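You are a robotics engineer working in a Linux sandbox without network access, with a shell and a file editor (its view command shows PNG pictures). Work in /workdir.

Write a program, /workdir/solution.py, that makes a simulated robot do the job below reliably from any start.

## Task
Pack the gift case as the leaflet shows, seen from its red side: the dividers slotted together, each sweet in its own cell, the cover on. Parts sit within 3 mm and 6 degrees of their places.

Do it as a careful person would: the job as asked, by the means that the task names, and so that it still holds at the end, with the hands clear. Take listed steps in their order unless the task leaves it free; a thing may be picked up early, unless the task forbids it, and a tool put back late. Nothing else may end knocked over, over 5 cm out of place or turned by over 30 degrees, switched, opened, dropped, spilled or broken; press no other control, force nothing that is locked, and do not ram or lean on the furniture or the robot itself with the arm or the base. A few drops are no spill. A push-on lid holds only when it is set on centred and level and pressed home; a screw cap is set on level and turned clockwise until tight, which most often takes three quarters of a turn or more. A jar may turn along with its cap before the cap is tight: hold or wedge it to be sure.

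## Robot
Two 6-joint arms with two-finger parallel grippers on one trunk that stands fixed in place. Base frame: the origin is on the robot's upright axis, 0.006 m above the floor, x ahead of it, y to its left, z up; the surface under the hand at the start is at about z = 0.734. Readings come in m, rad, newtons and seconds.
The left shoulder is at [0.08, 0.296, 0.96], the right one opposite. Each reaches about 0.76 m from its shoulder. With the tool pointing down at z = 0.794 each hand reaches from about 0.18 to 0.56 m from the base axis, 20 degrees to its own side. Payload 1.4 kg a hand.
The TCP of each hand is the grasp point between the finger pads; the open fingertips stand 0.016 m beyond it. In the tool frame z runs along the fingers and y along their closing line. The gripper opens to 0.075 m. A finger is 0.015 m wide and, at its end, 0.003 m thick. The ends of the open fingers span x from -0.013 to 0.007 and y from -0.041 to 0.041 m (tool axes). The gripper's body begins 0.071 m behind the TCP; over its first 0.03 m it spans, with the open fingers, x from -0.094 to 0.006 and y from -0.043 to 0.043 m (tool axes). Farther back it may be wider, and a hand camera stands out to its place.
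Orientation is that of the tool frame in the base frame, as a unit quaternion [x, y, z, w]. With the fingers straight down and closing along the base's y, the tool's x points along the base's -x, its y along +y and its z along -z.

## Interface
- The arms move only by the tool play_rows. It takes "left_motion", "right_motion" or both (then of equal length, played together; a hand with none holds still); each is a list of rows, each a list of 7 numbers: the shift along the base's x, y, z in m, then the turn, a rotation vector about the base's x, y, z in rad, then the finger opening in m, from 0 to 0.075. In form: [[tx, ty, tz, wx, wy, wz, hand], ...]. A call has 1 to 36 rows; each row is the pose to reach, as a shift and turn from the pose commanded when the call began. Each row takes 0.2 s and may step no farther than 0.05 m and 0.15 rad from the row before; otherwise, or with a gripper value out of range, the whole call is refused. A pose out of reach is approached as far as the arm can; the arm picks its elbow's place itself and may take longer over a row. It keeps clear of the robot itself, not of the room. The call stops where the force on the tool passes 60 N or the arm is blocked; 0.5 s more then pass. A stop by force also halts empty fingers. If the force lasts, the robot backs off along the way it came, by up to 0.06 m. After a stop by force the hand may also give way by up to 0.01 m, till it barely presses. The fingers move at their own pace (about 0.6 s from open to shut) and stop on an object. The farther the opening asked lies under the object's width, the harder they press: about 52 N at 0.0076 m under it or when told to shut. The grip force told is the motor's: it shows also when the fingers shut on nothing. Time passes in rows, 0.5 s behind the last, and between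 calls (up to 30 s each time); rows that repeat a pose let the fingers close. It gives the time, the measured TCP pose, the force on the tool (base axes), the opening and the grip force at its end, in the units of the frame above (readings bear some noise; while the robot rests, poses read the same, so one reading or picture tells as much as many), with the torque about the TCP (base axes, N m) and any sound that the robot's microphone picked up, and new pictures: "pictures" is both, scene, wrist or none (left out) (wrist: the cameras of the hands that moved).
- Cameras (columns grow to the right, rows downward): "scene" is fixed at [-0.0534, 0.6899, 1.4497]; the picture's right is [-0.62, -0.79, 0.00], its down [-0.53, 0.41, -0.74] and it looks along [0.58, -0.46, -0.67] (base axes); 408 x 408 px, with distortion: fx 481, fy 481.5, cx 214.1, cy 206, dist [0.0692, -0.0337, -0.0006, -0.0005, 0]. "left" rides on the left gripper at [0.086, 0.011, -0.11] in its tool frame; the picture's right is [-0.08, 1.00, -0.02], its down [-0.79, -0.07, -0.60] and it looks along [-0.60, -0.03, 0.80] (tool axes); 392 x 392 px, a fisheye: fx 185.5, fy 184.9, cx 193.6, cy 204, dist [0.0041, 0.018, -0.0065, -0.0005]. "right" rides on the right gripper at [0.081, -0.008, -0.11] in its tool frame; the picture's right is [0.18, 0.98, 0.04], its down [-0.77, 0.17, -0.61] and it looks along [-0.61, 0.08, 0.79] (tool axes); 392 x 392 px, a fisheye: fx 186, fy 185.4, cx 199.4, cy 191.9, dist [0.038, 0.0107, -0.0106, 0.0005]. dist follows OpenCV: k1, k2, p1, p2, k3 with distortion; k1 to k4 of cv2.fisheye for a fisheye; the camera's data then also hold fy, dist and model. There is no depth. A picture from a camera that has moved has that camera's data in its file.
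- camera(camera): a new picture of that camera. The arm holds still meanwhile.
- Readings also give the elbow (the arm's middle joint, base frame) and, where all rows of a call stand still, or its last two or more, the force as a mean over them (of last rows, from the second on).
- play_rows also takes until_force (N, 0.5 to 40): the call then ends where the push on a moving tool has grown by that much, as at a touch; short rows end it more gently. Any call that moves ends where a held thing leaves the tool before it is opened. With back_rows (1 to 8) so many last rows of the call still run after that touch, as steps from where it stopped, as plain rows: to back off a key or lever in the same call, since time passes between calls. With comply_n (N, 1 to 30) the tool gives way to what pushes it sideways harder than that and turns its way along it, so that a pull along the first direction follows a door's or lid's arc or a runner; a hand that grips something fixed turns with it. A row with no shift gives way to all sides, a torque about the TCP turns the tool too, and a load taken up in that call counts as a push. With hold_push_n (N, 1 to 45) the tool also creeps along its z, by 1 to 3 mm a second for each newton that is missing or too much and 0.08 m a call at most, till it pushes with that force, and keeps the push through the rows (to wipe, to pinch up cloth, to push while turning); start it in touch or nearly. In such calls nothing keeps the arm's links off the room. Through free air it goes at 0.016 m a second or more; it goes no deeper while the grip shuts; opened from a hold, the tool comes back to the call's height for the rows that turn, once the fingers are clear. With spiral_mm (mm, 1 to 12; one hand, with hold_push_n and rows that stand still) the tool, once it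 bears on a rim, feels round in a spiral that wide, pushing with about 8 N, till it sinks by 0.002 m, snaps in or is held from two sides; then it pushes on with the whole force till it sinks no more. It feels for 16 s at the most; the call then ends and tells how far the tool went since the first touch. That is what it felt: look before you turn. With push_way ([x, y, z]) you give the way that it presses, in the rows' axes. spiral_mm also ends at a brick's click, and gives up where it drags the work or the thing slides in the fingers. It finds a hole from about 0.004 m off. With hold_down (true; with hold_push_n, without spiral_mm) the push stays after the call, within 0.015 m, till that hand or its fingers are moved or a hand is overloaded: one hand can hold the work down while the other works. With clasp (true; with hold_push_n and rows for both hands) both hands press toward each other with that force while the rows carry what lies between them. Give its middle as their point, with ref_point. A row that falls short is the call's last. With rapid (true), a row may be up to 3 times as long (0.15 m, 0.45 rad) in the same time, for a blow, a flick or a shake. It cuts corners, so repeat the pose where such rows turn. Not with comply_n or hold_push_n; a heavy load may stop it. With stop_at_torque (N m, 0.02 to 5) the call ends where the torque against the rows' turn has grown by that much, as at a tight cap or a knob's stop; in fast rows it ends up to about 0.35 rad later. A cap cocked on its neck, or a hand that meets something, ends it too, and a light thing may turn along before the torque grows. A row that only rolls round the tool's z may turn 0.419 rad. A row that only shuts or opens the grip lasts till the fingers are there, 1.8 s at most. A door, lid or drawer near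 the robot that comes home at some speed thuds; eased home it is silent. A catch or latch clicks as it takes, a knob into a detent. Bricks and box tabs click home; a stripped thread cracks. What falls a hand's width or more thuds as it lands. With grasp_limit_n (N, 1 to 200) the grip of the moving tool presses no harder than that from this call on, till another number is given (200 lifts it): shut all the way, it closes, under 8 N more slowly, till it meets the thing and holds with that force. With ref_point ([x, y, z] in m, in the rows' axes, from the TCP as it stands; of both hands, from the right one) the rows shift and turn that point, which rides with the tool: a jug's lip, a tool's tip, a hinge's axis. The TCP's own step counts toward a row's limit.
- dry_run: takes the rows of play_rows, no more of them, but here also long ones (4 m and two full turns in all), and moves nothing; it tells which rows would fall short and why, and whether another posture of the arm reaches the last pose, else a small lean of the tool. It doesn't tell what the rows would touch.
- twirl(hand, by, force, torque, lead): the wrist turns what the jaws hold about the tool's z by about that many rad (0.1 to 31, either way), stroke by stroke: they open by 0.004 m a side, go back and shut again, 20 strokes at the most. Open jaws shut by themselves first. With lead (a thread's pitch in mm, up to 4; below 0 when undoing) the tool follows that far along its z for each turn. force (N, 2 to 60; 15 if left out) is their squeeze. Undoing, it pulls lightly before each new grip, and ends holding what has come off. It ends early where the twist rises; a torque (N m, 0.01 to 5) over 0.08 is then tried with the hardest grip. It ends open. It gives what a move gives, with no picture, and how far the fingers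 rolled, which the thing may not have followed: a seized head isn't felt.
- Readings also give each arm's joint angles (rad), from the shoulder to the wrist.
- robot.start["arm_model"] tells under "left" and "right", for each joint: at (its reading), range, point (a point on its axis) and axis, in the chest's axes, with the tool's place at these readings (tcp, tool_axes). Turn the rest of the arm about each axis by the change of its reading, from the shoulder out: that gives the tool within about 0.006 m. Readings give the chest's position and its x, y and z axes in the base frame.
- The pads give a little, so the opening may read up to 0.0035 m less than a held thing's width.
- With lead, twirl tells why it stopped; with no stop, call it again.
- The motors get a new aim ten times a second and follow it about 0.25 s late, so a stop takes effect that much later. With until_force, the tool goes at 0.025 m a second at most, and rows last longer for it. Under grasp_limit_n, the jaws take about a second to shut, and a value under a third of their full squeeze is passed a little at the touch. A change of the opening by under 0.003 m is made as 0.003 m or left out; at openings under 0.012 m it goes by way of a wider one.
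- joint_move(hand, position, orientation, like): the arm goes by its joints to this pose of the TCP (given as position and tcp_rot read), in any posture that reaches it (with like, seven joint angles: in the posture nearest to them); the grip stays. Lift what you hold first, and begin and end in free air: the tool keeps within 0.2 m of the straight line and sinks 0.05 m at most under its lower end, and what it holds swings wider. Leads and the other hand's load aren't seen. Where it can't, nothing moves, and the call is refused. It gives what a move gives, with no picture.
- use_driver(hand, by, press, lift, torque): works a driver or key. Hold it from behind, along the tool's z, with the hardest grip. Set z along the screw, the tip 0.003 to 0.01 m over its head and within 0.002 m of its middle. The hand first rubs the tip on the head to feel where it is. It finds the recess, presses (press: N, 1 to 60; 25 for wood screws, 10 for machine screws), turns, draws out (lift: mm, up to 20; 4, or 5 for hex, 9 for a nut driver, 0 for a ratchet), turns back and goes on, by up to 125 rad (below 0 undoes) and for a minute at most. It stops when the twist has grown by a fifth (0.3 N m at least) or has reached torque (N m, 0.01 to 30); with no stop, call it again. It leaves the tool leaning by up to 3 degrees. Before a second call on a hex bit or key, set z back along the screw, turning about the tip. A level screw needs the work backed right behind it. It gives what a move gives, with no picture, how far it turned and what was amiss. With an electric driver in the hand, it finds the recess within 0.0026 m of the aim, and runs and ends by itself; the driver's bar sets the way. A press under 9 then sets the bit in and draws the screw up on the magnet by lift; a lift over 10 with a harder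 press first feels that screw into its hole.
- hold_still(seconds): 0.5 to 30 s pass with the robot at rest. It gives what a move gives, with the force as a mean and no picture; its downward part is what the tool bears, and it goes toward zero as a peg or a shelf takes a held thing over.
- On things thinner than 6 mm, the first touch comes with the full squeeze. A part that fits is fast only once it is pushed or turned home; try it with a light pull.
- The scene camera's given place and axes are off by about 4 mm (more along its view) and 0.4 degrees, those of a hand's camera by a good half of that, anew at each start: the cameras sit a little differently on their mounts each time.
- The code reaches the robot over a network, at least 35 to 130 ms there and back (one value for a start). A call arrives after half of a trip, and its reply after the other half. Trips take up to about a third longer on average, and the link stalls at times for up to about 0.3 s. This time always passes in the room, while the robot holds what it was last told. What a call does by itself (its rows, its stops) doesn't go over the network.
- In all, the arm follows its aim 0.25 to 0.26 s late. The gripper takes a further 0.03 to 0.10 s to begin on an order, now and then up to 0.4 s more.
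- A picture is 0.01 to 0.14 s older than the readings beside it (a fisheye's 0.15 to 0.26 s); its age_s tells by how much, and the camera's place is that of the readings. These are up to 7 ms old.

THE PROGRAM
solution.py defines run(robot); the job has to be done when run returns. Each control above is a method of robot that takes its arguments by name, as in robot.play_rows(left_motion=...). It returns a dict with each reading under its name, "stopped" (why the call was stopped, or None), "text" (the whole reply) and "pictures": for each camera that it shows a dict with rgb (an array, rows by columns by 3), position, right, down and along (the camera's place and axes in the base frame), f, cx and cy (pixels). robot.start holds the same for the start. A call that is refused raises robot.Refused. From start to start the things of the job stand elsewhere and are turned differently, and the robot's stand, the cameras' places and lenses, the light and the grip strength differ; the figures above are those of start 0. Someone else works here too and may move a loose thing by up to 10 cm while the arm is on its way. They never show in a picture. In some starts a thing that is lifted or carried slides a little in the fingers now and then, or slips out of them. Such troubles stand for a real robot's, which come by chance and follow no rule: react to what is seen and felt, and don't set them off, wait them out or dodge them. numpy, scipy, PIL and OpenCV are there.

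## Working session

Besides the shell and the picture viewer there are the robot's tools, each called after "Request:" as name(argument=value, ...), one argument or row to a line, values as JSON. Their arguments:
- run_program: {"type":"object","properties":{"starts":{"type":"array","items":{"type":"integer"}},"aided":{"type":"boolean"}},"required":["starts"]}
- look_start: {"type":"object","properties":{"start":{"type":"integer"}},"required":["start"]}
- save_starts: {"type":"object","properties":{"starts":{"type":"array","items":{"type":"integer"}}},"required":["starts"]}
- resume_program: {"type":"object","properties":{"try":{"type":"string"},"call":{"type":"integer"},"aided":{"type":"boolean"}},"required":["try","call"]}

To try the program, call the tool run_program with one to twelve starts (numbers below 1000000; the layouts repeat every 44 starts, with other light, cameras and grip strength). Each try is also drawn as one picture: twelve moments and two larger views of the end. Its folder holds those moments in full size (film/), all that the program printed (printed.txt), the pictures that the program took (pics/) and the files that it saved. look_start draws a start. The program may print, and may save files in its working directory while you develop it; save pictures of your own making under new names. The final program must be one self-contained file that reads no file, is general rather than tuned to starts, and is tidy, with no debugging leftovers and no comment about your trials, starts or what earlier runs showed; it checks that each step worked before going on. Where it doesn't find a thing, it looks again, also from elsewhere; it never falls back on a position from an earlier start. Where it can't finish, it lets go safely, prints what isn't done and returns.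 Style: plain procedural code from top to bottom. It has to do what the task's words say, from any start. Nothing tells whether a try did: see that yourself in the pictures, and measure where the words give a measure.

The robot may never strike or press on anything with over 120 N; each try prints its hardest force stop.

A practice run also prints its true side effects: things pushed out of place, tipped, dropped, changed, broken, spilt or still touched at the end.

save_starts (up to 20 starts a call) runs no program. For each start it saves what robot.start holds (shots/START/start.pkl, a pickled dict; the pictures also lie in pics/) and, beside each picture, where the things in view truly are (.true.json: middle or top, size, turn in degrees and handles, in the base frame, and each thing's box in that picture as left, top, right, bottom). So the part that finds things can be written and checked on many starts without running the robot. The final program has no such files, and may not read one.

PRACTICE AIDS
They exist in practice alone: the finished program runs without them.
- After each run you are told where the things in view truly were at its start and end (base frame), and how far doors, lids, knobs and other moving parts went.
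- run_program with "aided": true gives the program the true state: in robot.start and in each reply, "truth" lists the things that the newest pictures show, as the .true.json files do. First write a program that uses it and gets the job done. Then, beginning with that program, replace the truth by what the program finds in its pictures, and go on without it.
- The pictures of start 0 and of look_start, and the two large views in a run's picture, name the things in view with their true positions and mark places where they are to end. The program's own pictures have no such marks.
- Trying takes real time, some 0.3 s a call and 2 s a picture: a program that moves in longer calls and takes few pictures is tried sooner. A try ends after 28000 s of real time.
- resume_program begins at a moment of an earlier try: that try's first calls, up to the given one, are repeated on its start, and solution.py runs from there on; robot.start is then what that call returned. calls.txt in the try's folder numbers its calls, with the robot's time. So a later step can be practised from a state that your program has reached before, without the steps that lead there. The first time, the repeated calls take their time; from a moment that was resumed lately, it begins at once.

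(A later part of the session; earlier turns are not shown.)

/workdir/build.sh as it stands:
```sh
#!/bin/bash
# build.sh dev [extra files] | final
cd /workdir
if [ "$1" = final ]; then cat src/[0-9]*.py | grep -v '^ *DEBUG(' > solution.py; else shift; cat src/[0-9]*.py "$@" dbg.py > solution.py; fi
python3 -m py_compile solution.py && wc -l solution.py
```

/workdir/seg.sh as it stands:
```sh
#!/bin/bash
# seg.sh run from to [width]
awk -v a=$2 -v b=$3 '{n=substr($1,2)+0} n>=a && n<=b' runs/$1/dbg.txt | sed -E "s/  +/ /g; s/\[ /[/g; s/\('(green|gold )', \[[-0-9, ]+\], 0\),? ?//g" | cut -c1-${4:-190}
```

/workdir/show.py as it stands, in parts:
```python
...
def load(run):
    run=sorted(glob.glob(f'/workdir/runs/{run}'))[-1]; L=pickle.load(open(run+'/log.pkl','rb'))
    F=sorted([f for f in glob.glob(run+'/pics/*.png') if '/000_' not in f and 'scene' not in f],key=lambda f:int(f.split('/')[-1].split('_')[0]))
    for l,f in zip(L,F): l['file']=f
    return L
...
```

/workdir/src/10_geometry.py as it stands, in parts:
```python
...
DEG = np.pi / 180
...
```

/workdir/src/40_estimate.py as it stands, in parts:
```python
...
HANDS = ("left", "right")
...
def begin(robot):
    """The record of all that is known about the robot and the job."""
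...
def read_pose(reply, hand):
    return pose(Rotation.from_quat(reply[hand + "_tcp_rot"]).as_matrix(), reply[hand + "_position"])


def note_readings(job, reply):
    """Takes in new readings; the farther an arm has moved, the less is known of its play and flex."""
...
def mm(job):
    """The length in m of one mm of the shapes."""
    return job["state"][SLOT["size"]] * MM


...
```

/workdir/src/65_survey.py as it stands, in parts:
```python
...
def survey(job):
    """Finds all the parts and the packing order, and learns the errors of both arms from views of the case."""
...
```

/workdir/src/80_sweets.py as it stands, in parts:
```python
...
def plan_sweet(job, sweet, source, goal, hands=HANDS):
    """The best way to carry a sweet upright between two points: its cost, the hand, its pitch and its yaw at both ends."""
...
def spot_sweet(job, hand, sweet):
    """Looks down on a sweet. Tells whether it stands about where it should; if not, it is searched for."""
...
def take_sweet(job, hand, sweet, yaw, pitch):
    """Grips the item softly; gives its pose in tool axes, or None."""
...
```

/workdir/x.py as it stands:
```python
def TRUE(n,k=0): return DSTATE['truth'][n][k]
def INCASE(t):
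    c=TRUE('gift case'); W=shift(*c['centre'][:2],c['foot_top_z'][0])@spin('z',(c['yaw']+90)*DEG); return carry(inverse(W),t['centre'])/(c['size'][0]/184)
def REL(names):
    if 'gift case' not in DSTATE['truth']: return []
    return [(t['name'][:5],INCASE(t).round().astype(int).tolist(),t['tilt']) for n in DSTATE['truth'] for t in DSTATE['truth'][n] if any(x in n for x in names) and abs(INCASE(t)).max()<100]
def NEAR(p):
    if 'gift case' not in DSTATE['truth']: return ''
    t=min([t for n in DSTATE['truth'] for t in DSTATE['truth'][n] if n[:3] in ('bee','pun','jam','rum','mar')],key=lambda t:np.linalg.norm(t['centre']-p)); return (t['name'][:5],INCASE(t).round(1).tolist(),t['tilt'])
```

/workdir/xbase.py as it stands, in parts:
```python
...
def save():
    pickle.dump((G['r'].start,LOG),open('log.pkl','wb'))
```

```bash
cd /workdir && for s in 20 25 9 34 2; do for h in l r; do echo -n "$s $h: "; grep "mv $h travel<park" runs/022_start$s/dbg.txt | grep -E "\[ ?2[45][0-9]" | sed -E 's/.*lag \[ *([-0-9.]+) .*F .*/\1/' | tr '\n' ' '; echo; done; done; for s in 20 9; do grep -E "left the tool|out of reach|blocked|travel<park \[ ?2[45][0-9]" runs/036_start$s/dbg.txt | sed -E 's/F \[.*\] w//' | cut -c1-150; done; grep -c joint_move runs/036_start20/calls.txt
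```

```text
20 l: 1.8 1.6 1.9 2.4 2.7 2.1 2. 2.1 
20 r: 2.1 2.1 1.9 2.6 3.3 3.4 2.2 3.3 3.1 
25 l: 0.2 2.1 1.5 2. 1.9 1.1 0.4 2.3 1.3 1.6 1.8 1.3 
25 r: -0.3 2.1 1.7 2. 2.6 1.6 2. 1.9 1. 0.9 2. 0.5 
9 l: 3.1 2.2 2.3 3.1 2.1 2.9 1.7 1.4 2.3 2.6 1.6 
9 r: -0.8 4. 1.3 2.8 1. 1.5 1.2 1.3 -0.5 0.8 1.5 0.5 
34 l: 2.4 1.3 1.4 -1. 2.3 2.7 2.4 2.9 3. 2.1 2.3 0.6 2.5 1.4 0.8 2.2 0.9 2.1 1.8 
34 r: 2.6 1.1 3.6 2. 3.1 2.8 2.5 2.8 2.3 3.4 2.7 3.3 2.5 2.8 3.3 3. 3.7 4. 3.4 3.4 
2 l: 1.3 2.6 2.5 0.9 1.7 2.7 1.5 2.8 1.8 1.3 1. 0.9 
2 r: 3.2 1.7 1.5 0.9 1.9 0.8 1.8 1.7 1.5 -0.2 0.5 
[1]   mv r travel<park [ 252.7 -450.2  999.1] lag [ 2.3 -0.7 -0.9] [ 4  2  0 -9  1  3]  0.075 0.2 
[14]   mv r travel<park [ 251.9 -448.8  999.6] lag [ 1.7  1.  -0.4] [ 3  0  1 -4 -7  1]  0.075 0 
[22]   mv l travel<park [253.1 450.3 998.4] lag [ 2.  -0.  -1.3] [ 5  4  1 -6  0  0]  0.075 0.1 
[198]   mv r travel<park [ 252.7 -449.3  998.1] lag [ 2.3  0.2 -1.3] [ 3  7 -2 -4 -5 -2]  0.0134 0 
[201]   mv l travel<park [252.5 449.6 999. ] lag [ 1.7  0.4 -1. ] [ 4  3  1 -6  3  4]  0.075 0 
[273]   mv r travel<park [ 253.2 -450.3 1000.5] lag [ 3.  -0.2 -0.6] [ 5  4 -3 -7 -2  3]  0.0372 0 
[285]   mv l grip<pinch [498.  176.7 754.6] lag [ 1.4 -1.8  2.7] [ 3 -5 -3  1  0  3]  0.0302 1.1 stopped in row 2 (left hand): the held thing left the
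[316]   mv l travel<park [252.6 451.1 998.6] lag [ 1.9  0.8 -1. ] [ 5  4  0 -7  5  2]  0.0372 0.1 
[319]   mv r travel<park [ 255.6 -449.9  999.5] lag [ 5.  -0.3 -1.4] [  8   9  -6 -11  -3   7]  0.0372 0 
[332]   mv l grip<pinch [520.7 -60.3 756.4] lag [ 1.4 -0.8  2.4] [-1 -4  0 -4 -4 -2]  0.0302 0.4 stopped in row 2 (left hand): the held thing left the
[368]   mv l travel<park [254.6 449.9 999.2] lag [ 3.8 -0.  -0.7] [ 7  6 -4 -7 -3  1]  0.0375 0.1 
[371]   mv r travel<park [ 258.7 -449.9  999. ] lag [ 8.6 -0.5 -2.5] [ 14  16 -10 -18  -4  18]  0.0372 0.1 
[465]   mv l travel<park [252.8 451.2 999.5] lag [ 2.4  1.3 -0.6] [ 3  4 -3 -8  1  1]  0.0375 0.1 
[468]   mv r travel<park [ 256.9 -450.   998.6] lag [ 6.9 -0.5 -2.1] [ 11  12  -7 -16  -3  11]  0.0372 0.1 
[482]   mv l grip<pinch [457.7 316.3 753.6] lag [1.  0.5 1.2] [ 0 -2 -3  2  1 -2]  0.0316 1.5 stopped in row 2 (left hand): the held thing left the to
[508]   mv l travel<park [252.3 450.3 998.9] lag [ 1.3  0.6 -0.7] [ 2  4 -2 -3  2  1]  0.0375 0 
[511]   mv r travel<park [ 259.7 -449.4  997.9] lag [ 9.8 -0.5 -3.1] [ 19  18 -10 -22  -1  16]  0.0372 0 
[599]   mv l travel<park [250.7 449.8 999.9] lag [ 0.6  0.1 -0.3] [ 2  3 -1 -1  1  2]  0.0372 0 
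[641]   mv l travel<park [252.6 450.5 999.1] lag [ 2.   0.9 -0.7] [ 2  3 -1 -8 -1 -1]  0.0378 0.2 
[748]   mv l travel<park [251.6 450.  999. ] lag [ 1.3  1.3 -1. ] [-1  2  1 -8 -1 -4]  0.0372 0.2 
[1]   mv r travel<park [ 249.6 -448.8  999.2] lag [-0.8  0.7 -0.8] [ 2 -2  5 -1  3  5]  0.075 0.2 
[14]   mv r travel<park [ 253.1 -449.6  999.5] lag [ 2.9  0.2 -0.5] [ 4  6 -5 -3 -4  5]  0.075 0.1 
[22]   mv l travel<park [253.9 450.2 999. ] lag [ 3.4  0.  -0.9] [  2   6  -4  -6 -10  -4]  0.075 0.1 
[177]   mv r travel<park [ 252.1 -449.1  998.5] lag [ 2.4  0.9 -1.5] [ 6  7 -1 -3 -4  1]  0.0126 0.1 
[180]   mv l travel<park [252.2 449.4 998.6] lag [ 1.5  0.3 -1.4] [ 2  4  1 -6  0  4]  0.075 0 
[230]   mv r travel<park [ 254.4 -451.8  999.4] lag [ 2.7 -0.8 -1.1] [ 3  8 -4 -6  0  3]  0.0416 0 
[233]   mv l travel<park [253.5 449.3 998.7] lag [ 2.6  0.4 -1.3] [ 4  6 -1 -7  0  2]  0.075 0.1 
[259]   mv r glide<rise [489.7  95.  780. ] lag [ -1.7  -1.6 -42.6] [  0  60  53 -97   0   0]  0.0346 0.1 stopped in row 7 (right hand): the held thin
[270]   mv r travel<park [ 252.7 -451.   998.9] lag [ 2.8 -1.2 -1.2] [ 3  7 -3 -8  0 -1]  0.0416 0.1 
[273]   mv l travel<park [256.3 450.3 997.8] lag [ 5.5  1.5 -2.3] [  8  12  -6 -14   0   6]  0.075 0.2 
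[303]   mv r grip<pinch [489.7  93.9 765.6] lag [ 0.  -0.3  0.5] [-2 -2  2 -1 -3  2]  0.0338 0.1 stopped in row 2 (right hand): the held thing left th
[362]   mv r grip<pinch [ 590.2 -118.8  767.4] lag [-0.7 -1.2 -1.9] [-2  0  7 -6 -2  0]  0.0342 0.2 stopped in row 2 (right hand): the held thing left
[378]   mv r grip<pinch [ 590.  -119.3  767.1] lag [-0.2 -0.5 -0.3] [ 0 -1  3 -2  2  1]  0.0334 0.6 stopped in row 2 (right hand): the held thing left
[394]   mv r grip<pinch [ 590.1 -119.2  767.1] lag [ 0.2 -0.2 -0. ] [ 0  1 -1  1  0  0]  0.0328 1.1 stopped in row 2 (right hand): the held thing left
[421]   mv r travel<park [ 253.3 -450.9  999.7] lag [ 2.1 -1.4 -0.2] [ 4  3 -3 -7  4 -2]  0.0419 0.1 
[542]   mv r travel<park [ 252.8 -450.4  999.7] lag [ 2.5 -1.7 -0.6] [ 2  8 -6 -6  3  0]  0.0417 0.1 
[545]   mv l travel<park [259.1 450.1 996.2] lag [ 8.1  1.3 -3.9] [ 16  16  -5 -23   4  10]  0.075 0 
[587]   mv r travel<park [ 249.9 -449.9  999.9] lag [0.7 0.  0. ] [ 1  1 -2 -1 -2 -2]  0.041 0.1 
[590]   mv l travel<park [258.5 451.  997.4] lag [ 7.6  2.2 -2.7] [ 12  15  -9 -20   3   7]  0.075 0 
[633]   mv r travel<park [ 252.3 -450.   999.2] lag [ 2.2 -1.6 -0.5] [-1  7 -6 -5 -2 -1]  0.0412 0.1 
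[636]   mv l travel<park [259.8 451.8 998. ] lag [ 9.   3.  -2.1] [ 13  21 -17 -18   3   8]  0.075 0 
[677]   mv r travel<park [ 253.1 -450.2  999.2] lag [ 3.3 -0.5 -0.4] [ 7  5 -4 -7  2  2]  0.0411 0.1 
[721]   mv l travel<park [259.  452.3 997.1] lag [ 8.5  2.2 -2.9] [ 13  20 -13 -19   2  10]  0.0413 0 
[757]   mv r travel<park [ 251.6 -449.7  998.8] lag [ 2.2 -1.2 -0.9] [ 2  6 -3 -7  1  0]  0.0411 0 
[797]   mv l travel<park [258.1 452.8 996.6] lag [ 7.4  2.3 -3. ] [ 12  18  -9 -19   5  11]  0.0416 0 
[828]   mv r steer<put_sweet [ 478.5 -116.3  768.2] lag [ 2.8 -1.3 -0.1] [-3  3 -3 -5  3 -5]  0.0354 49.1 stopped in row 2 (right hand): the held thin
[846]   mv r travel<park [ 251.4 -449.8  999.7] lag [ 1.4 -1.  -0.2] [ 2  2 -2 -5  2  0]  0.0413 0 
[898]   mv r travel<park [ 253.  -449.7  999.5] lag [ 2.5 -1.2 -0.1] [ 2  7 -7 -4  0  2]  0.0413 0.1 
[965]   mv r travel<park [ 252.4 -448.7  998.6] lag [ 1.7 -0.2 -1. ] [ 3  3  1 -6 -1  0]  0.0413 0 
[1002]   mv l travel<park [259.4 452.1 995.9] lag [ 9.   2.3 -3.9] [ 14  22 -11 -22   3  11]  0.041 0 
[1005]   mv r travel<park [ 252.4 -449.3  998.8] lag [ 1.9 -0.7 -0.8] [ 4  8 -5 -2  3  1]  0.0413 0 
[1106]   mv r travel<park [ 251.7 -451.2  999.7] lag [ 1.4 -1.7 -0.3] [ 4  6 -5 -3 10  4]  0.0449 0 
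3
```

```bash
cd /workdir && ./seg.sh 036_start9 818 836 260 | sed -E 's/F \[[^]]*\] //' | cut -c1-230; ./seg.sh 036_start9 240 262 260 | sed -E 's/F \[[^]]*\] //' | cut -c1-200; grep -h "left the tool" runs/036_start*/dbg.txt | sed -E 's/^\[[0-9]+\] +mv . ([a-z_<]+) .* w ([0-9.]+) ([0-9.]+) .*/\1 \3/' | sort | awk '{a[$1]=a[$1]" "$2} END{for(k in a) print k,a[k]}'
```

```text
[818] mv r ease<take_sweet [478.6 -116.8 768.9] lag [1.2 -0.2 3.5] [1 -7 -2 5 7 -1] w 0.0411 0.1 
[819] fit case 0.74 445 [-0.16 -0.32 -0.52 0.03 0.15 0.16]
[819] fit item 0.76 55 [1.12 1.46 -1.83 -0.01 -0.02 -0. ]
[820] mv r steer<take_sweet [478.7 -116.5 768.6] lag [1.2 0.1 3.5] [2 -7 -4 6 9 -1] w 0.0411 0 
[820] grasp [-0.1 -0.34] 0.1307
[821] mv r grip<pinch [478.3 -116.7 767.8] lag [0.9 -0.4 2.7] [1 -7 0 2 6 -2] w 0.0381 0 
[822] mv r grip<pinch [478.6 -115.8 768.1] lag [1. 1. 3.] [2 -5 -4 4 3 0] w 0.0354 48.8 
[827] squeeze 34.07 [48.6, 49.7, 49.6, 50.0, 49.2]
[828] mv r steer<put_sweet [478.5 -116.3 768.2] lag [2.8 -1.3 -0.1] [-3 3 -3 -5 3 -5] w 0.0354 49.1 stopped in row 2 (right hand): the held thing left the tool; the commanded pose is now the measured one stopped in row 2 (right ha
[829] mv r steer<put_sweet [478.3 -116.3 768.4] lag [0.8 -0.4 -2.9] [-1 7 1 -9 2 -2] w 0.0354 48.9 
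[830] mv r steer<put_sweet [476.2 -115.4 769. ] lag [0.1 -1.1 -5.3] [-1 11 5 -14 3 -1] w 0.0354 49 
[831] mv r steer<put_sweet [474.5 -114.7 770.8] lag [-1.9 -1.3 -6. ] [-1 11 6 -9 1 1] w 0.0354 49.4 
[832] fit held 0.75 44 [0.51 0.01 -0.21 0. -0. 0. ]
[832] fit case 0.75 418 [0.34 -0.38 0.4 0.11 0.02 -0.01]
[833] mv r steer<put_sweet [476. -113.7 772. ] lag [-1.9 -0.5 -4.7] [1 11 0 1 0 -1] w 0.0355 48.9 
[834] mv r steer<put_sweet [476.1 -113.7 772. ] lag [-2. -0.3 -3.6] [2 11 -7 11 1 -2] w 0.0355 49.3 
[834] now [0.02 0.64 3.91 0.1 0.23 0.18]
[835] mv r let_go<pack_sweet [476.2 -113.6 771.3] lag [-0.8 -0. -2.7] [0 7 -1 -1 -1 -1] w 0.0355 48.4 
[836] mv r grip<let_go [476. -113.7 771.2] lag [-1.1 0.1 -2.8] [1 8 -2 2 -2 -3] w 0.0413 0 
[240] mv r ease<take_sweet [490. 95.1 768. ] lag [1.6 0.1 3.4] [-2 -6 1 -1 0 2] w 0.0486 0 
[241] fit item 0.75 52 [-0.46 -0.55 2.52 0.07 -0.02 -0.01]
[242] mv r steer<take_sweet [489.6 95. 766.8] lag [0.3 -0. 2.2] [0 -3 -4 7 1 2] w 0.0486 0 
[243] mv r steer<take_sweet [490.4 95.8 767.7] lag [0.4 -0.1 1.9] [-1 0 -8 10 0 2] w 0.0486 0 
[243] grasp [0.5 0.89] -0.565
[244] mv r grip<pinch [490.4 95.8 768. ] lag [0.4 0. 2.2] [-1 -1 -9 11 0 2] w 0.0376 0 
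[245] mv r grip<pinch [490.6 96. 768.2] lag [0.5 0.2 2.4] [0 -2 -7 9 1 2] w 0.0347 0.9 
[250] squeeze 33.49 [0.2, 0.9, 0.9, 0.7, 0.5]
[251] mv r grip<pinch [490.8 96. 768.1] lag [0.7 0.2 2.3] [0 -2 -5 5 2 2] w 0.0488 0 
[252] mv r grip<pinch [491. 96.2 767.8] lag [0.8 0.6 2. ] [0 0 -8 6 2 2] w 0.0378 0.1 
[253] mv r grip<pinch [491.6 96.7 767.7] lag [1.3 1.1 2. ] [0 -1 -4 -2 2 2] w 0.0348 1 
[258] squeeze 33.49 [1.4, 0.8, 1.3, 1.2, 0.8]
[259] mv r glide<rise [489.7 95. 780. ] lag [-1.7 -1.6 -42.6] [0 60 53 -97 0 0] w 0.0346 0.1 stopped in row 7 (right hand): the held thing left the tool; the commanded pose is now the measured one sto
glide<rise  0.1 8.2
grip<pinch  0 0.1 0.1 0.2 0.2 0.3 0.4 0.6 0.9 1.1 1.1 1.1 1.2 1.5 1.5 1.7 1.9 3.4 48.9 48.9 51.9
steer<put_sweet  48.7 49.1
```

```bash
cd /workdir && python3 t27.py bee,rum runs/036_start* | sed -E 's/ [lr] p[0-9]+ y[-0-9]+//; s/[gh]\([^)]*\)//g' | awk '{k=$1; $1="";$3=""; a[k]=a[k]" |"$0} END{for(k in a) print k,a[k]}' | tr -s ' '; grep -n -E "^(82[0-3]) " runs/036_start9/calls.txt | cut -c1-400; head -3 runs/036_start9/calls.txt | cut -c1-300
```

```text
start34 | bee | bee 35.0:5.4 | bee 35.0:3.3 | rum 35.1:5.3 | rum 33.8:52.1 | bee 34.8:3.0 | bee 35.0:4.9 | rum 35.1:5.3 | rum 35.2:5.3
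start25 | bee 35.4:5.8 | rum 35.3:5.7 | rum 35.3:5.8 | rum 34.5:2.4 | bee 34.2:9.0 | bee 34.5:2.8
_start0 | bee 34.4:2.0 | bee 34.0:4.5 | rum 34.4:9.7 | rum 35.0:2.7 | bee 34.3:2.4 | rum 34.6:1.7 | rum 33.6:48.2
start36 | bee 34.8:3.3 | rum 34.5:10.4 | rum 34.5:2.4 | bee 35.1:5.8 | rum 35.1:5.6 | rum | rum 34.5:2.9
_start2 | bee 34.9:2.0 | bee 34.3:3.1 | rum 34.4:3.4 | rum 34.0:48.6 | bee 34.9:3.9 | rum 34.4:3.6 | rum 34.7:2.3 | rum 34.1:8.2 | rum 34.7:1.7
_start7 | bee 35.2:5.1 | rum 34.9:4.7 | bee 35.2:5.0 | bee 34.9:2.6 | bee 34.5:3.7 | rum 34.5:4.2 | rum 33.7:48.9
start20 | bee 34.6:2.1 | rum 35.2:3.4 | bee 34.9:4.6 | bee 34.2:7.3 | rum 34.9:3.2
_start9 | bee 34.6:1.5 | bee 35.0:4.8 | bee 35.2:5.1 | rum 34.7:4.3 | bee 35.0:5.0 | bee 34.6:5.0 | rum 34.2:6.5 | rum | rum 34.1:49.4
820:820 1310.0 s play_rows
821:821 1310.9 s play_rows
822:822 1312.4 s play_rows
823:823 1313.4 s hold_still
1 4.2 s play_rows
2 6.9 s play_rows
3 7.0 s camera
```

```bash
cd /workdir && cat > solution.py <<'E'
import numpy as np, pickle
def run(robot):
    rng=np.random.default_rng(1); out=[]
    def g(ws,**k):
        r=robot.play_rows(left_motion=[[0,0,0,0,0,0,ws[0]/1000]]*2,right_motion=[[0,0,0,0,0,0,ws[1]/1000]]*2,**k)
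        return [r['left_grip_width']*1000,r['right_grip_width']*1000]
    for n in range(160):
        w=rng.uniform(33,37,2); st=rng.choice([3,3.3,3.7,4.5],2); lim=[1,200][n%4==0]
        a=g(w+st+6,grasp_limit_n=200); b=g(w+st,grasp_limit_n=200); c=g(w,grasp_limit_n=lim)
        for h in range(2): out.append((h,lim,w[h],st[h],a[h],b[h],c[h]))
    np.save('g.npy',out)
E
```

```text
(no output)
```

Request:
run_program(
  starts=[34,20],
  aided=true,
)

```text
start 34: the program ran to its end; ended at 559 s after 480 calls; force stops 0; side effects: none; picture: runs/037_start34/film.png
truly, at the start (base frame, m): green divider middle [0.374, -0.379, 0.755], turned -76.0 degrees; gold divider middle [0.436, -0.364, 0.755], turned -76.0 degrees; green divider middle [0.405, -0.371, 0.755], turned -76.0 degrees; gold divider middle [0.466, -0.356, 0.755], turned -76.0 degrees; beehive sweet middle [0.578, 0.238, 0.758], turned -119.0 degrees; punch cake middle [0.588, 0.134, 0.757], turned 138.0 degrees; jam biscuit middle [0.509, 0.23, 0.755], turned 29.0 degrees; rum ball middle [0.639, 0.155, 0.758], turned -43.0 degrees; marzipan dome middle [0.663, 0.111, 0.757], turned 77.0 degrees; punch cake middle [0.487, 0.159, 0.757], turned 103.0 degrees; jam biscuit middle [0.525, 0.084, 0.755], turned 50.0 degrees; rum ball middle [0.637, 0.269, 0.758], turned 26.0 degrees; beehive sweet middle [0.552, 0.187, 0.758], turned -85.0 degrees; clear cover middle [0.63, -0.348, 0.763], turned -90.0 degrees; divider rack middle [0.42, -0.367, 0.745], turned -76.0 degrees; gift case middle [0.549, -0.113, 0.753], turned -93.0 degrees
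truly, at the end (base frame, m): green divider middle [0.374, -0.379, 0.755], turned -76.0 degrees; gold divider middle [0.436, -0.364, 0.755], turned -76.0 degrees; green divider middle [0.405, -0.371, 0.755], turned -76.0 degrees; gold divider middle [0.466, -0.356, 0.755], turned -76.0 degrees; beehive sweet middle [0.578, 0.238, 0.758], turned -119.0 degrees; punch cake middle [0.588, 0.134, 0.757], turned 138.0 degrees; jam biscuit middle [0.509, 0.23, 0.755], turned 29.0 degrees; rum ball middle [0.639, 0.155, 0.758], turned -43.0 degrees; marzipan dome middle [0.663, 0.111, 0.757], turned 77.0 degrees; punch cake middle [0.487, 0.159, 0.757], turned 103.0 degrees; jam biscuit middle [0.525, 0.084, 0.755], turned 50.0 degrees; rum ball middle [0.637, 0.269, 0.758], turned 26.0 degrees; beehive sweet middle [0.552, 0.187, 0.758], turned -85.0 degrees; clear cover middle [0.63, -0.348, 0.763], turned -90.0 degrees; divider rack middle [0.42, -0.367, 0.745], turned -76.0 degrees; gift case middle [0.549, -0.113, 0.753], turned -93.0 degrees

start 20: the program ran to its end; ended at 565 s after 480 calls; force stops 0; side effects: none; picture: runs/037_start20/film.png
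truly, at the start (base frame, m): green divider middle [0.353, -0.297, 0.745], turned -89.0 degrees; gold divider middle [0.409, -0.296, 0.745], turned -89.0 degrees; green divider middle [0.381, -0.296, 0.745], turned -89.0 degrees; gold divider middle [0.437, -0.295, 0.745], turned -89.0 degrees; beehive sweet middle [0.554, 0.279, 0.749], turned -80.0 degrees; punch cake middle [0.497, 0.173, 0.747], turned 172.0 degrees; jam biscuit middle [0.402, 0.307, 0.745], turned -15.0 degrees; rum ball middle [0.546, 0.204, 0.748], turned 143.0 degrees; marzipan dome middle [0.456, 0.315, 0.748], turned 38.0 degrees; punch cake middle [0.452, 0.236, 0.747], turned -47.0 degrees; jam biscuit middle [0.395, 0.198, 0.745], turned 105.0 degrees; rum ball middle [0.391, 0.246, 0.748], turned -149.0 degrees; beehive sweet middle [0.45, 0.165, 0.749], turned -13.0 degrees; clear cover middle [0.553, -0.323, 0.752], turned -92.0 degrees; gift case middle [0.466, -0.061, 0.743], turned -90.0 degrees; divider rack middle [0.395, -0.296, 0.736], turned -89.0 degrees
truly, at the end (base frame, m): green divider middle [0.353, -0.297, 0.745], turned -89.0 degrees; gold divider middle [0.409, -0.296, 0.745], turned -89.0 degrees; green divider middle [0.381, -0.296, 0.745], turned -89.0 degrees; gold divider middle [0.437, -0.295, 0.745], turned -89.0 degrees; beehive sweet middle [0.554, 0.279, 0.749], turned -80.0 degrees; punch cake middle [0.497, 0.173, 0.747], turned 172.0 degrees; jam biscuit middle [0.402, 0.307, 0.745], turned -15.0 degrees; rum ball middle [0.546, 0.204, 0.748], turned 143.0 degrees; marzipan dome middle [0.456, 0.315, 0.748], turned 38.0 degrees; punch cake middle [0.452, 0.236, 0.747], turned -47.0 degrees; jam biscuit middle [0.395, 0.198, 0.745], turned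 105.0 degrees; rum ball middle [0.391, 0.246, 0.748], turned -149.0 degrees; beehive sweet middle [0.45, 0.165, 0.749], turned -13.0 degrees; clear cover middle [0.553, -0.323, 0.752], turned -92.0 degrees; gift case middle [0.466, -0.061, 0.743], turned -90.0 degrees; divider rack middle [0.395, -0.296, 0.736], turned -89.0 degrees
```

```bash
cd /workdir && python3 - <<'E'
import numpy as np, cv2
img=np.full((800,1200,3),255,np.uint8)
for i,r in enumerate(('037_start34','037_start20')):
    G=np.load(f'runs/{r}/g.npy')
    for k,(ask,got) in enumerate(((G[:,2]+G[:,3]+6,G[:,4]),(G[:,2]+G[:,3],G[:,5]),(G[:,2],G[:,6]))):
        lo=np.floor(ask.min())
        for t in range(7): cv2.line(img,(k*400+20+t*60,i*400),(k*400+20+t*60,i*400+399),(220,220,220)); cv2.putText(img,str(int(lo+t)),(k*400+10+t*60,i*400+390),0,.4,(0,0,0))
        for t in (-1,0,1): cv2.line(img,(k*400,i*400+200-t*110),(k*400+399,i*400+200-t*110),(200,200,200))
        for a,g,row in zip(ask,got,G):
            col=[(255,0,0),(0,0,255)][int(row[0])]
            cv2.circle(img,(int(k*400+20+(a-lo)*60),int(i*400+200-(g-a)*110)),4 if row[1]==200 else 2,col,-1 if row[3]>3.1 else 1)
    for lim in (1,200):
        for st in (3,3.3,3.7,4.5):
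            m=(G[:,1]==lim)&(G[:,3]==st); e=G[m,6]-G[m,2]; print(r,lim,st,m.sum(),e.mean().round(2),e.std().round(2),e.min().round(2),e.max().round(2))
cv2.imwrite('v/a.png',img)
E
```

```text
037_start34 1 3 58 -0.13 0.39 -1.45 0.44
037_start34 1 3.3 63 -0.31 0.8 -2.36 0.73
037_start34 1 3.7 54 -0.55 1.07 -2.43 0.76
037_start34 1 4.5 65 -1.23 0.79 -2.34 0.54
037_start34 200 3 22 0.05 0.29 -0.47 0.57
037_start34 200 3.3 18 0.04 0.28 -0.51 0.44
037_start34 200 3.7 23 0.02 0.31 -0.48 0.62
037_start34 200 4.5 17 -0.09 0.24 -0.63 0.4
037_start20 1 3 58 -0.22 0.5 -1.38 0.64
037_start20 1 3.3 63 -0.31 0.9 -2.35 0.79
037_start20 1 3.7 54 -0.56 1.06 -2.36 0.65
037_start20 1 4.5 65 -1.21 0.82 -2.25 0.62
037_start20 200 3 22 -0.01 0.29 -0.47 0.55
037_start20 200 3.3 18 -0.13 0.28 -0.55 0.37
037_start20 200 3.7 23 0.11 0.36 -0.53 0.62
037_start20 200 4.5 17 0.09 0.36 -0.5 0.6
```

View /workdir/v/a.png

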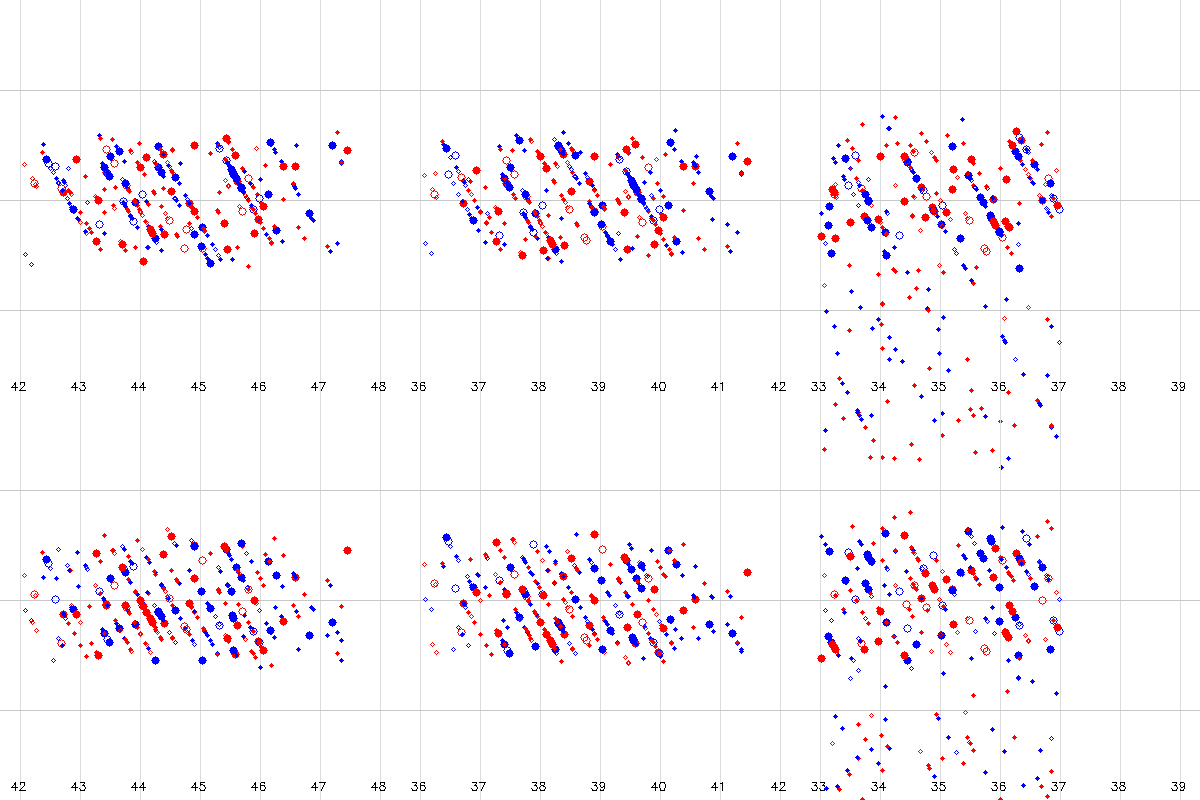

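```bash
cd /workdir && python3 - <<'E'
import numpy as np, cv2
img=np.full((600,1200,3),255,np.uint8)
for i,r in enumerate(('037_start34','037_start20')):
    G=np.load(f'runs/{r}/g.npy')
    for t in range(2,7):
        cv2.line(img,(i*600+int((t-2)*140+20),0),(i*600+int((t-2)*140+20),599),(220,220,220)); cv2.putText(img,str(t),(i*600+int((t-2)*140+20),590),0,.4,(0,0,0))
        cv2.line(img,(0,580-(t-2)*120),(1199,580-(t-2)*120),(220,220,220)); cv2.putText(img,str(t),(2,580-(t-2)*120),0,.4,(0,0,0))
    for row in G[G[:,1]==1]:
        col={3:(0,0,255),3.3:(0,160,0),3.7:(255,0,0),4.5:(0,0,0)}[row[3]]
        cv2.circle(img,(int(i*600+20+(row[5]-row[2]-2)*140),int(580-(row[5]-row[6]-2)*120)),3,col,-1)
    for h in (0,1): print(r,h,np.unique(np.r_[G[G[:,0]==h,6],G[G[:,0]==h,5]].round(1)))
cv2.imwrite('v/a.png',img)
E
```

```text
037_start34 0 [31.  31.7 31.9 32.1 32.7 32.9 33.1 33.6 33.8 34.  34.8 35.  35.2 35.7
 35.9 36.1 36.7 36.9 37.  37.6 37.8 38.  38.2 38.8 39.  39.1 39.7 39.9
 40.1 40.7 40.9 41.  41.6]
037_start34 1 [30.8 31.4 31.5 31.7 31.9 32.3 32.7 32.9 33.1 33.3 33.4 33.6 33.8 34.
 34.2 34.4 34.6 34.8 35.  35.3 35.5 35.7 35.9 36.3 36.5 36.7 36.9 37.
 37.2 37.4 37.6 37.8 38.  38.4 38.6 38.8 39.  39.3 39.5 39.7 39.9 40.1
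 40.3 40.5 40.7 40.9 41.6 41.8]
037_start20 0 [31.1 31.4 31.6 31.9 32.2 32.5 32.8 33.  33.3 33.6 33.9 34.2 34.4 34.7
 35.  35.3 35.6 35.8 36.1 36.4 36.7 37.  37.2 37.5 37.8 38.1 38.4 38.6
 38.9 39.2 39.5 39.8 40.  40.3 40.6 40.9 41.2]
037_start20 1 [30.8 31.1 31.6 31.9 32.2 32.5 32.8 33.3 33.6 33.9 34.2 34.4 34.7 35.
 35.3 35.8 36.1 36.4 36.7 37.  37.2 37.5 37.8 38.1 38.4 38.6 38.9 39.2
 39.5 39.8 40.  40.3 40.6 40.9 41.2 41.7]
```

View /workdir/v/a.png

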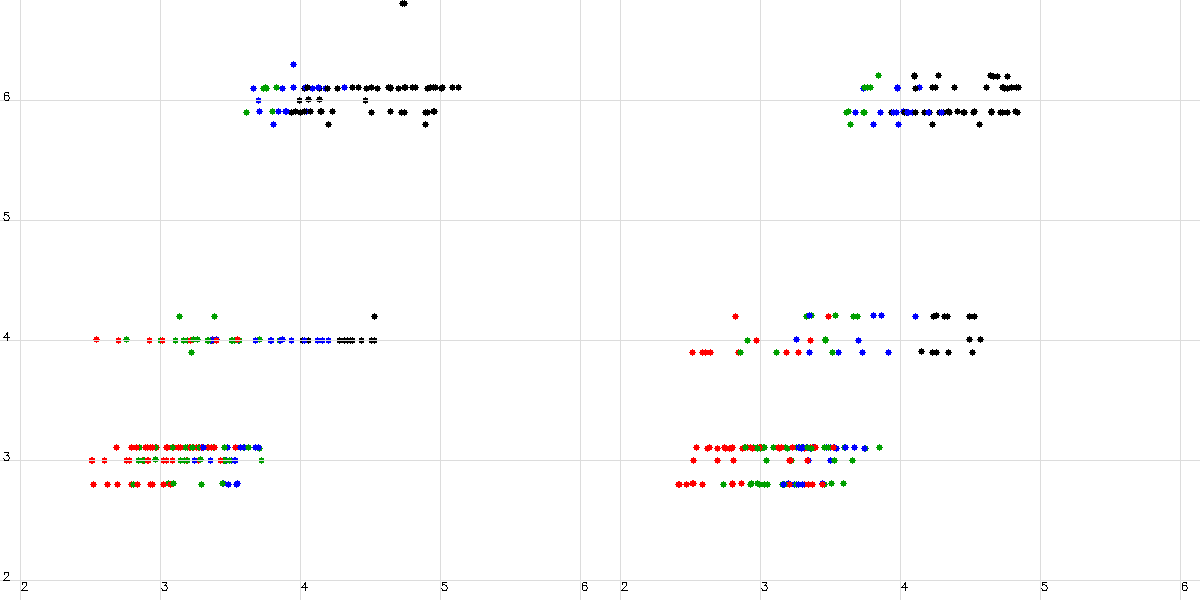

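```bash
cd /workdir && python3 - <<'E'
import numpy as np
np.set_printoptions(precision=1,suppress=True,linewidth=250)
for r in ('037_start34','037_start20'):
    G=np.load(f'runs/{r}/g.npy')
    for h in (0,1):
        g=G[G[:,0]==h]; z=np.angle(np.exp(2j*np.pi*g[:,4:7]).mean(1))/2/np.pi
        print(r,h,''.join(str(int(round(x*10))%10) for x in z))
g=G[G[:,0]==1]
for row in g[:30]: print(row[1:])
E
```

```text
037_start34 0 0011010010111111009999999999889989999999989988788888888888887878888888889887777777777777777777777777677677677766777777788888888767887777777777777777778777777677
037_start34 1 0000000000000000888777788899999999999999989999999989999998888887767777776788887888333333334333344444343433333333333334343333443388888888887666666566666666777777
037_start20 0 0954455454555465666666566665666666656666656666667777888887898998989999999998999998889998890000090009000100101001111121121101211111221222222111233333333333333323
037_start20 1 0011122212122226656666667777876777777767776778788778789888787854444444444544344444444354344444444443444598999988999889999999998999899990000000000000000066632222
[200.   36.8   3.   45.9  40.   37. ]
[ 1.  34.2  3.3 44.  38.1 35. ]
[ 1.  34.6  3.7 44.2 38.1 35. ]
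[ 1.  36.   3.7 46.2 40.  34.2]
[200.   36.2   3.3  45.1  39.2  36.1]
[ 1.  33.5  3.3 43.1 37.2 34.2]
[ 1.  34.   4.5 44.2 38.1 32.2]
[ 1.  34.9  4.5 45.1 39.2 35.3]
[200.   35.9   3.7  45.1  39.2  36.1]
[ 1.  33.6  4.5 44.2 38.1 32.2]
[ 1.  33.5  3.7 43.1 37.2 31.1]
[ 1.  35.5  4.5 46.2 40.3 34.2]
[200.   35.1   3.3  44.2  38.1  35.3]
[ 1.  35.6  4.5 46.2 40.3 34.2]
[ 1.  34.   4.5 44.2 38.1 32.2]
[ 1.  35.   4.5 45.6 39.5 33.6]
[200.   36.3   3.7  45.6  39.5  36.7]
[ 1.  33.8  4.5 44.5 38.6 32.5]
[ 1.  33.3  4.5 43.7 37.5 31.6]
[ 1.  36.5  3.3 45.6 39.5 36.7]
[200.   33.    3.7  42.6  36.7  32.5]
[ 1.  36.3  3.3 45.6 39.5 36.7]
[ 1.  35.6  4.5 45.6 39.5 33.6]
[ 1.  33.6  3.3 42.6 36.7 33.6]
[200.   34.7   3.7  44.8  38.6  34.7]
[ 1.  35.7  4.5 45.6 39.8 33.6]
[ 1.  36.5  3.7 46.8 40.6 34.7]
[ 1.  36.1  3.  44.8 38.6 35.8]
[200.   33.3   4.5  43.7  37.8  32.8]
[ 1.  34.5  3.3 43.7 37.8 34.7]
```

```bash
cd /workdir && cat > solution.py <<'E'
import numpy as np, collections
def run(robot):
    rng=np.random.default_rng(1); out=collections.defaultdict(collections.Counter)
    def g(w,n=1,dz=0,**k):
        r=robot.play_rows(left_motion=[[0,0,dz,0,0,0,w/1000]]*n,**k)
        return r['left_grip_width']*1000
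    for n in range(25):
        for lim in (1,5,8.5,200):
            for st in (0.8,1.4,2,2.6):
                w=rng.uniform(33,37)
                g(w+9,grasp_limit_n=200); b=g(w+3); c=g(b-st,grasp_limit_n=lim); g(b-st,2,0.002); d=g(b-st,2,-0.002); e=g(c,2)
                out[lim,st][round(b-c),round(b-d),round(b-e)]+=1
    open('o.txt','w').write('\n'.join(f'{k} {dict(v)}' for k,v in out.items()))
E
```

```text
(no output)
```

Request:
run_program(
  starts=[34],
  aided=true,
)

```text
start 34: the program ran to its end; ended at 2380 s after 2400 calls; force stops 0; side effects: none; picture: runs/038_start34/film.png
truly, at the start (base frame, m): green divider middle [0.374, -0.379, 0.755], turned -76.0 degrees; gold divider middle [0.436, -0.364, 0.755], turned -76.0 degrees; green divider middle [0.405, -0.371, 0.755], turned -76.0 degrees; gold divider middle [0.466, -0.356, 0.755], turned -76.0 degrees; beehive sweet middle [0.578, 0.238, 0.758], turned -119.0 degrees; punch cake middle [0.588, 0.134, 0.757], turned 138.0 degrees; jam biscuit middle [0.509, 0.23, 0.755], turned 29.0 degrees; rum ball middle [0.639, 0.155, 0.758], turned -43.0 degrees; marzipan dome middle [0.663, 0.111, 0.757], turned 77.0 degrees; punch cake middle [0.487, 0.159, 0.757], turned 103.0 degrees; jam biscuit middle [0.525, 0.084, 0.755], turned 50.0 degrees; rum ball middle [0.637, 0.269, 0.758], turned 26.0 degrees; beehive sweet middle [0.552, 0.187, 0.758], turned -85.0 degrees; clear cover middle [0.63, -0.348, 0.763], turned -90.0 degrees; divider rack middle [0.42, -0.367, 0.745], turned -76.0 degrees; gift case middle [0.549, -0.113, 0.753], turned -93.0 degrees
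truly, at the end (base frame, m): green divider middle [0.374, -0.379, 0.755], turned -76.0 degrees; gold divider middle [0.436, -0.364, 0.755], turned -76.0 degrees; green divider middle [0.405, -0.371, 0.755], turned -76.0 degrees; gold divider middle [0.466, -0.356, 0.755], turned -76.0 degrees; beehive sweet middle [0.578, 0.238, 0.758], turned -119.0 degrees; punch cake middle [0.588, 0.134, 0.757], turned 138.0 degrees; jam biscuit middle [0.509, 0.23, 0.755], turned 29.0 degrees; rum ball middle [0.639, 0.155, 0.758], turned -43.0 degrees; marzipan dome middle [0.663, 0.111, 0.757], turned 77.0 degrees; punch cake middle [0.487, 0.159, 0.757], turned 103.0 degrees; jam biscuit middle [0.525, 0.084, 0.755], turned 50.0 degrees; rum ball middle [0.637, 0.269, 0.758], turned 26.0 degrees; beehive sweet middle [0.552, 0.187, 0.758], turned -85.0 degrees; clear cover middle [0.63, -0.348, 0.763], turned -90.0 degrees; divider rack middle [0.42, -0.367, 0.745], turned -76.0 degrees; gift case middle [0.549, -0.113, 0.753], turned -93.0 degrees
```

```bash
cd /workdir && cat runs/038_start34/o.txt
```

```text
(1, 0.8) {(3, 3, 3): 9, (1, 1, 1): 9, (3, 1, 4): 1, (0, 0, 0): 2, (3, 1, 3): 1, (3, 0, 4): 1, (3, 0, 3): 1, (3, 2, 3): 1}
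(1, 1.4) {(3, 3, 3): 17, (1, 1, 1): 8}
(1, 2) {(4, 4, 4): 3, (3, 3, 3): 19, (2, 2, 2): 1, (4, 1, 4): 2}
(1, 2.6) {(3, 3, 3): 15, (4, 4, 4): 10}
(5, 0.8) {(0, 0, 0): 25}
(5, 1.4) {(0, 0, 0): 18, (3, 3, 3): 3, (1, 1, 1): 3, (4, 1, 4): 1}
(5, 2) {(3, 3, 3): 20, (1, 1, 1): 4, (2, 1, 1): 1}
(5, 2.6) {(4, 4, 4): 10, (3, 3, 3): 15}
(8.5, 0.8) {(0, 0, 0): 25}
(8.5, 1.4) {(0, 0, 0): 25}
(8.5, 2) {(3, 3, 3): 24, (4, 1, 4): 1}
(8.5, 2.6) {(3, 3, 3): 19, (4, 4, 4): 6}
(200, 0.8) {(0, 0, 0): 25}
(200, 1.4) {(0, 0, 0): 25}
(200, 2) {(3, 3, 3): 25}
(200, 2.6) {(3, 3, 3): 25}
```

```bash
cd /workdir && cat > x2.py <<'E'
F=open('o.txt','w'); CUR={}
def pinch(job,h,*a):
    robot=job['robot']; s=mm(job)*1000; rng=np.random.default_rng(0); st=CUR['st']
    rd=lambda r:(round(r[h+'_grip_width']*1000/s,1),r[h+'_gripper_force'],'X' if r['stopped'] else '')
    def g(ws,**k): return rd(robot.play_rows(**{h+'_motion':[[0,0,0,0,0,0,w/1000] for w in ws]},**k))
    print('KIND',CUR,round(s,3),file=F)
    for n in {12:[34.8]*2+[34.3,33.8,33.3,32.8],14:[34.3,33.8,33.3,32.8,32.3,31.8],11:[33.5,33,32.5]}[CUR['kind']]:
        out=[]
        for k in range(8):
            w=n*s+rng.uniform(-.25,.25)
            g([w+9],grasp_limit_n=200); b=g([w+3])[0]*s; a=g([b-st]); out.append((round((b-3)/s,1),a))
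        print(n,' '.join(f'{b}>{a[0]}:{a[1]}{a[2]}' for b,a in out),file=F,flush=True)
        if n<34 and max(o[1][1] for o in out[-3:])<0.35: break
    r=robot.play_rows(**{h+'_motion':[[0,0,0,0,0,0,.045]]+[[0,0,.01*k,0,0,0,.045] for k in range(1,6)]}); note_readings(job,r)
    for h in HANDS: job[h].update(aim=read_pose(r,h),synced=False)
    return False
def run(robot):
    job=begin(robot); survey(job); k=int(robot.start['left_position'][0]*1e4)
    for sweet in sorted(job['sweets'],key=lambda s:s['kind']):
        if sweet['kind'] in (11,12,14):
            k+=1; CUR.update(kind=int(sweet['kind']),st=[1.9,3][k%2] if sweet['kind']==12 else 1.9)
            hand=plan_sweet(job,sweet,sweet['point'],sweet['point'])[1]
            for _ in range(3):
                if spot_sweet(job,hand,sweet):
                    _,_,pitch,yaw,_=plan_sweet(job,sweet,sweet['point'],sweet['point'],[hand]); CUR['p']=round(pitch/DEG); take_sweet(job,hand,sweet,yaw,pitch); break
E
./build.sh dev x.py x2.py
```

```text
1816 solution.py
```

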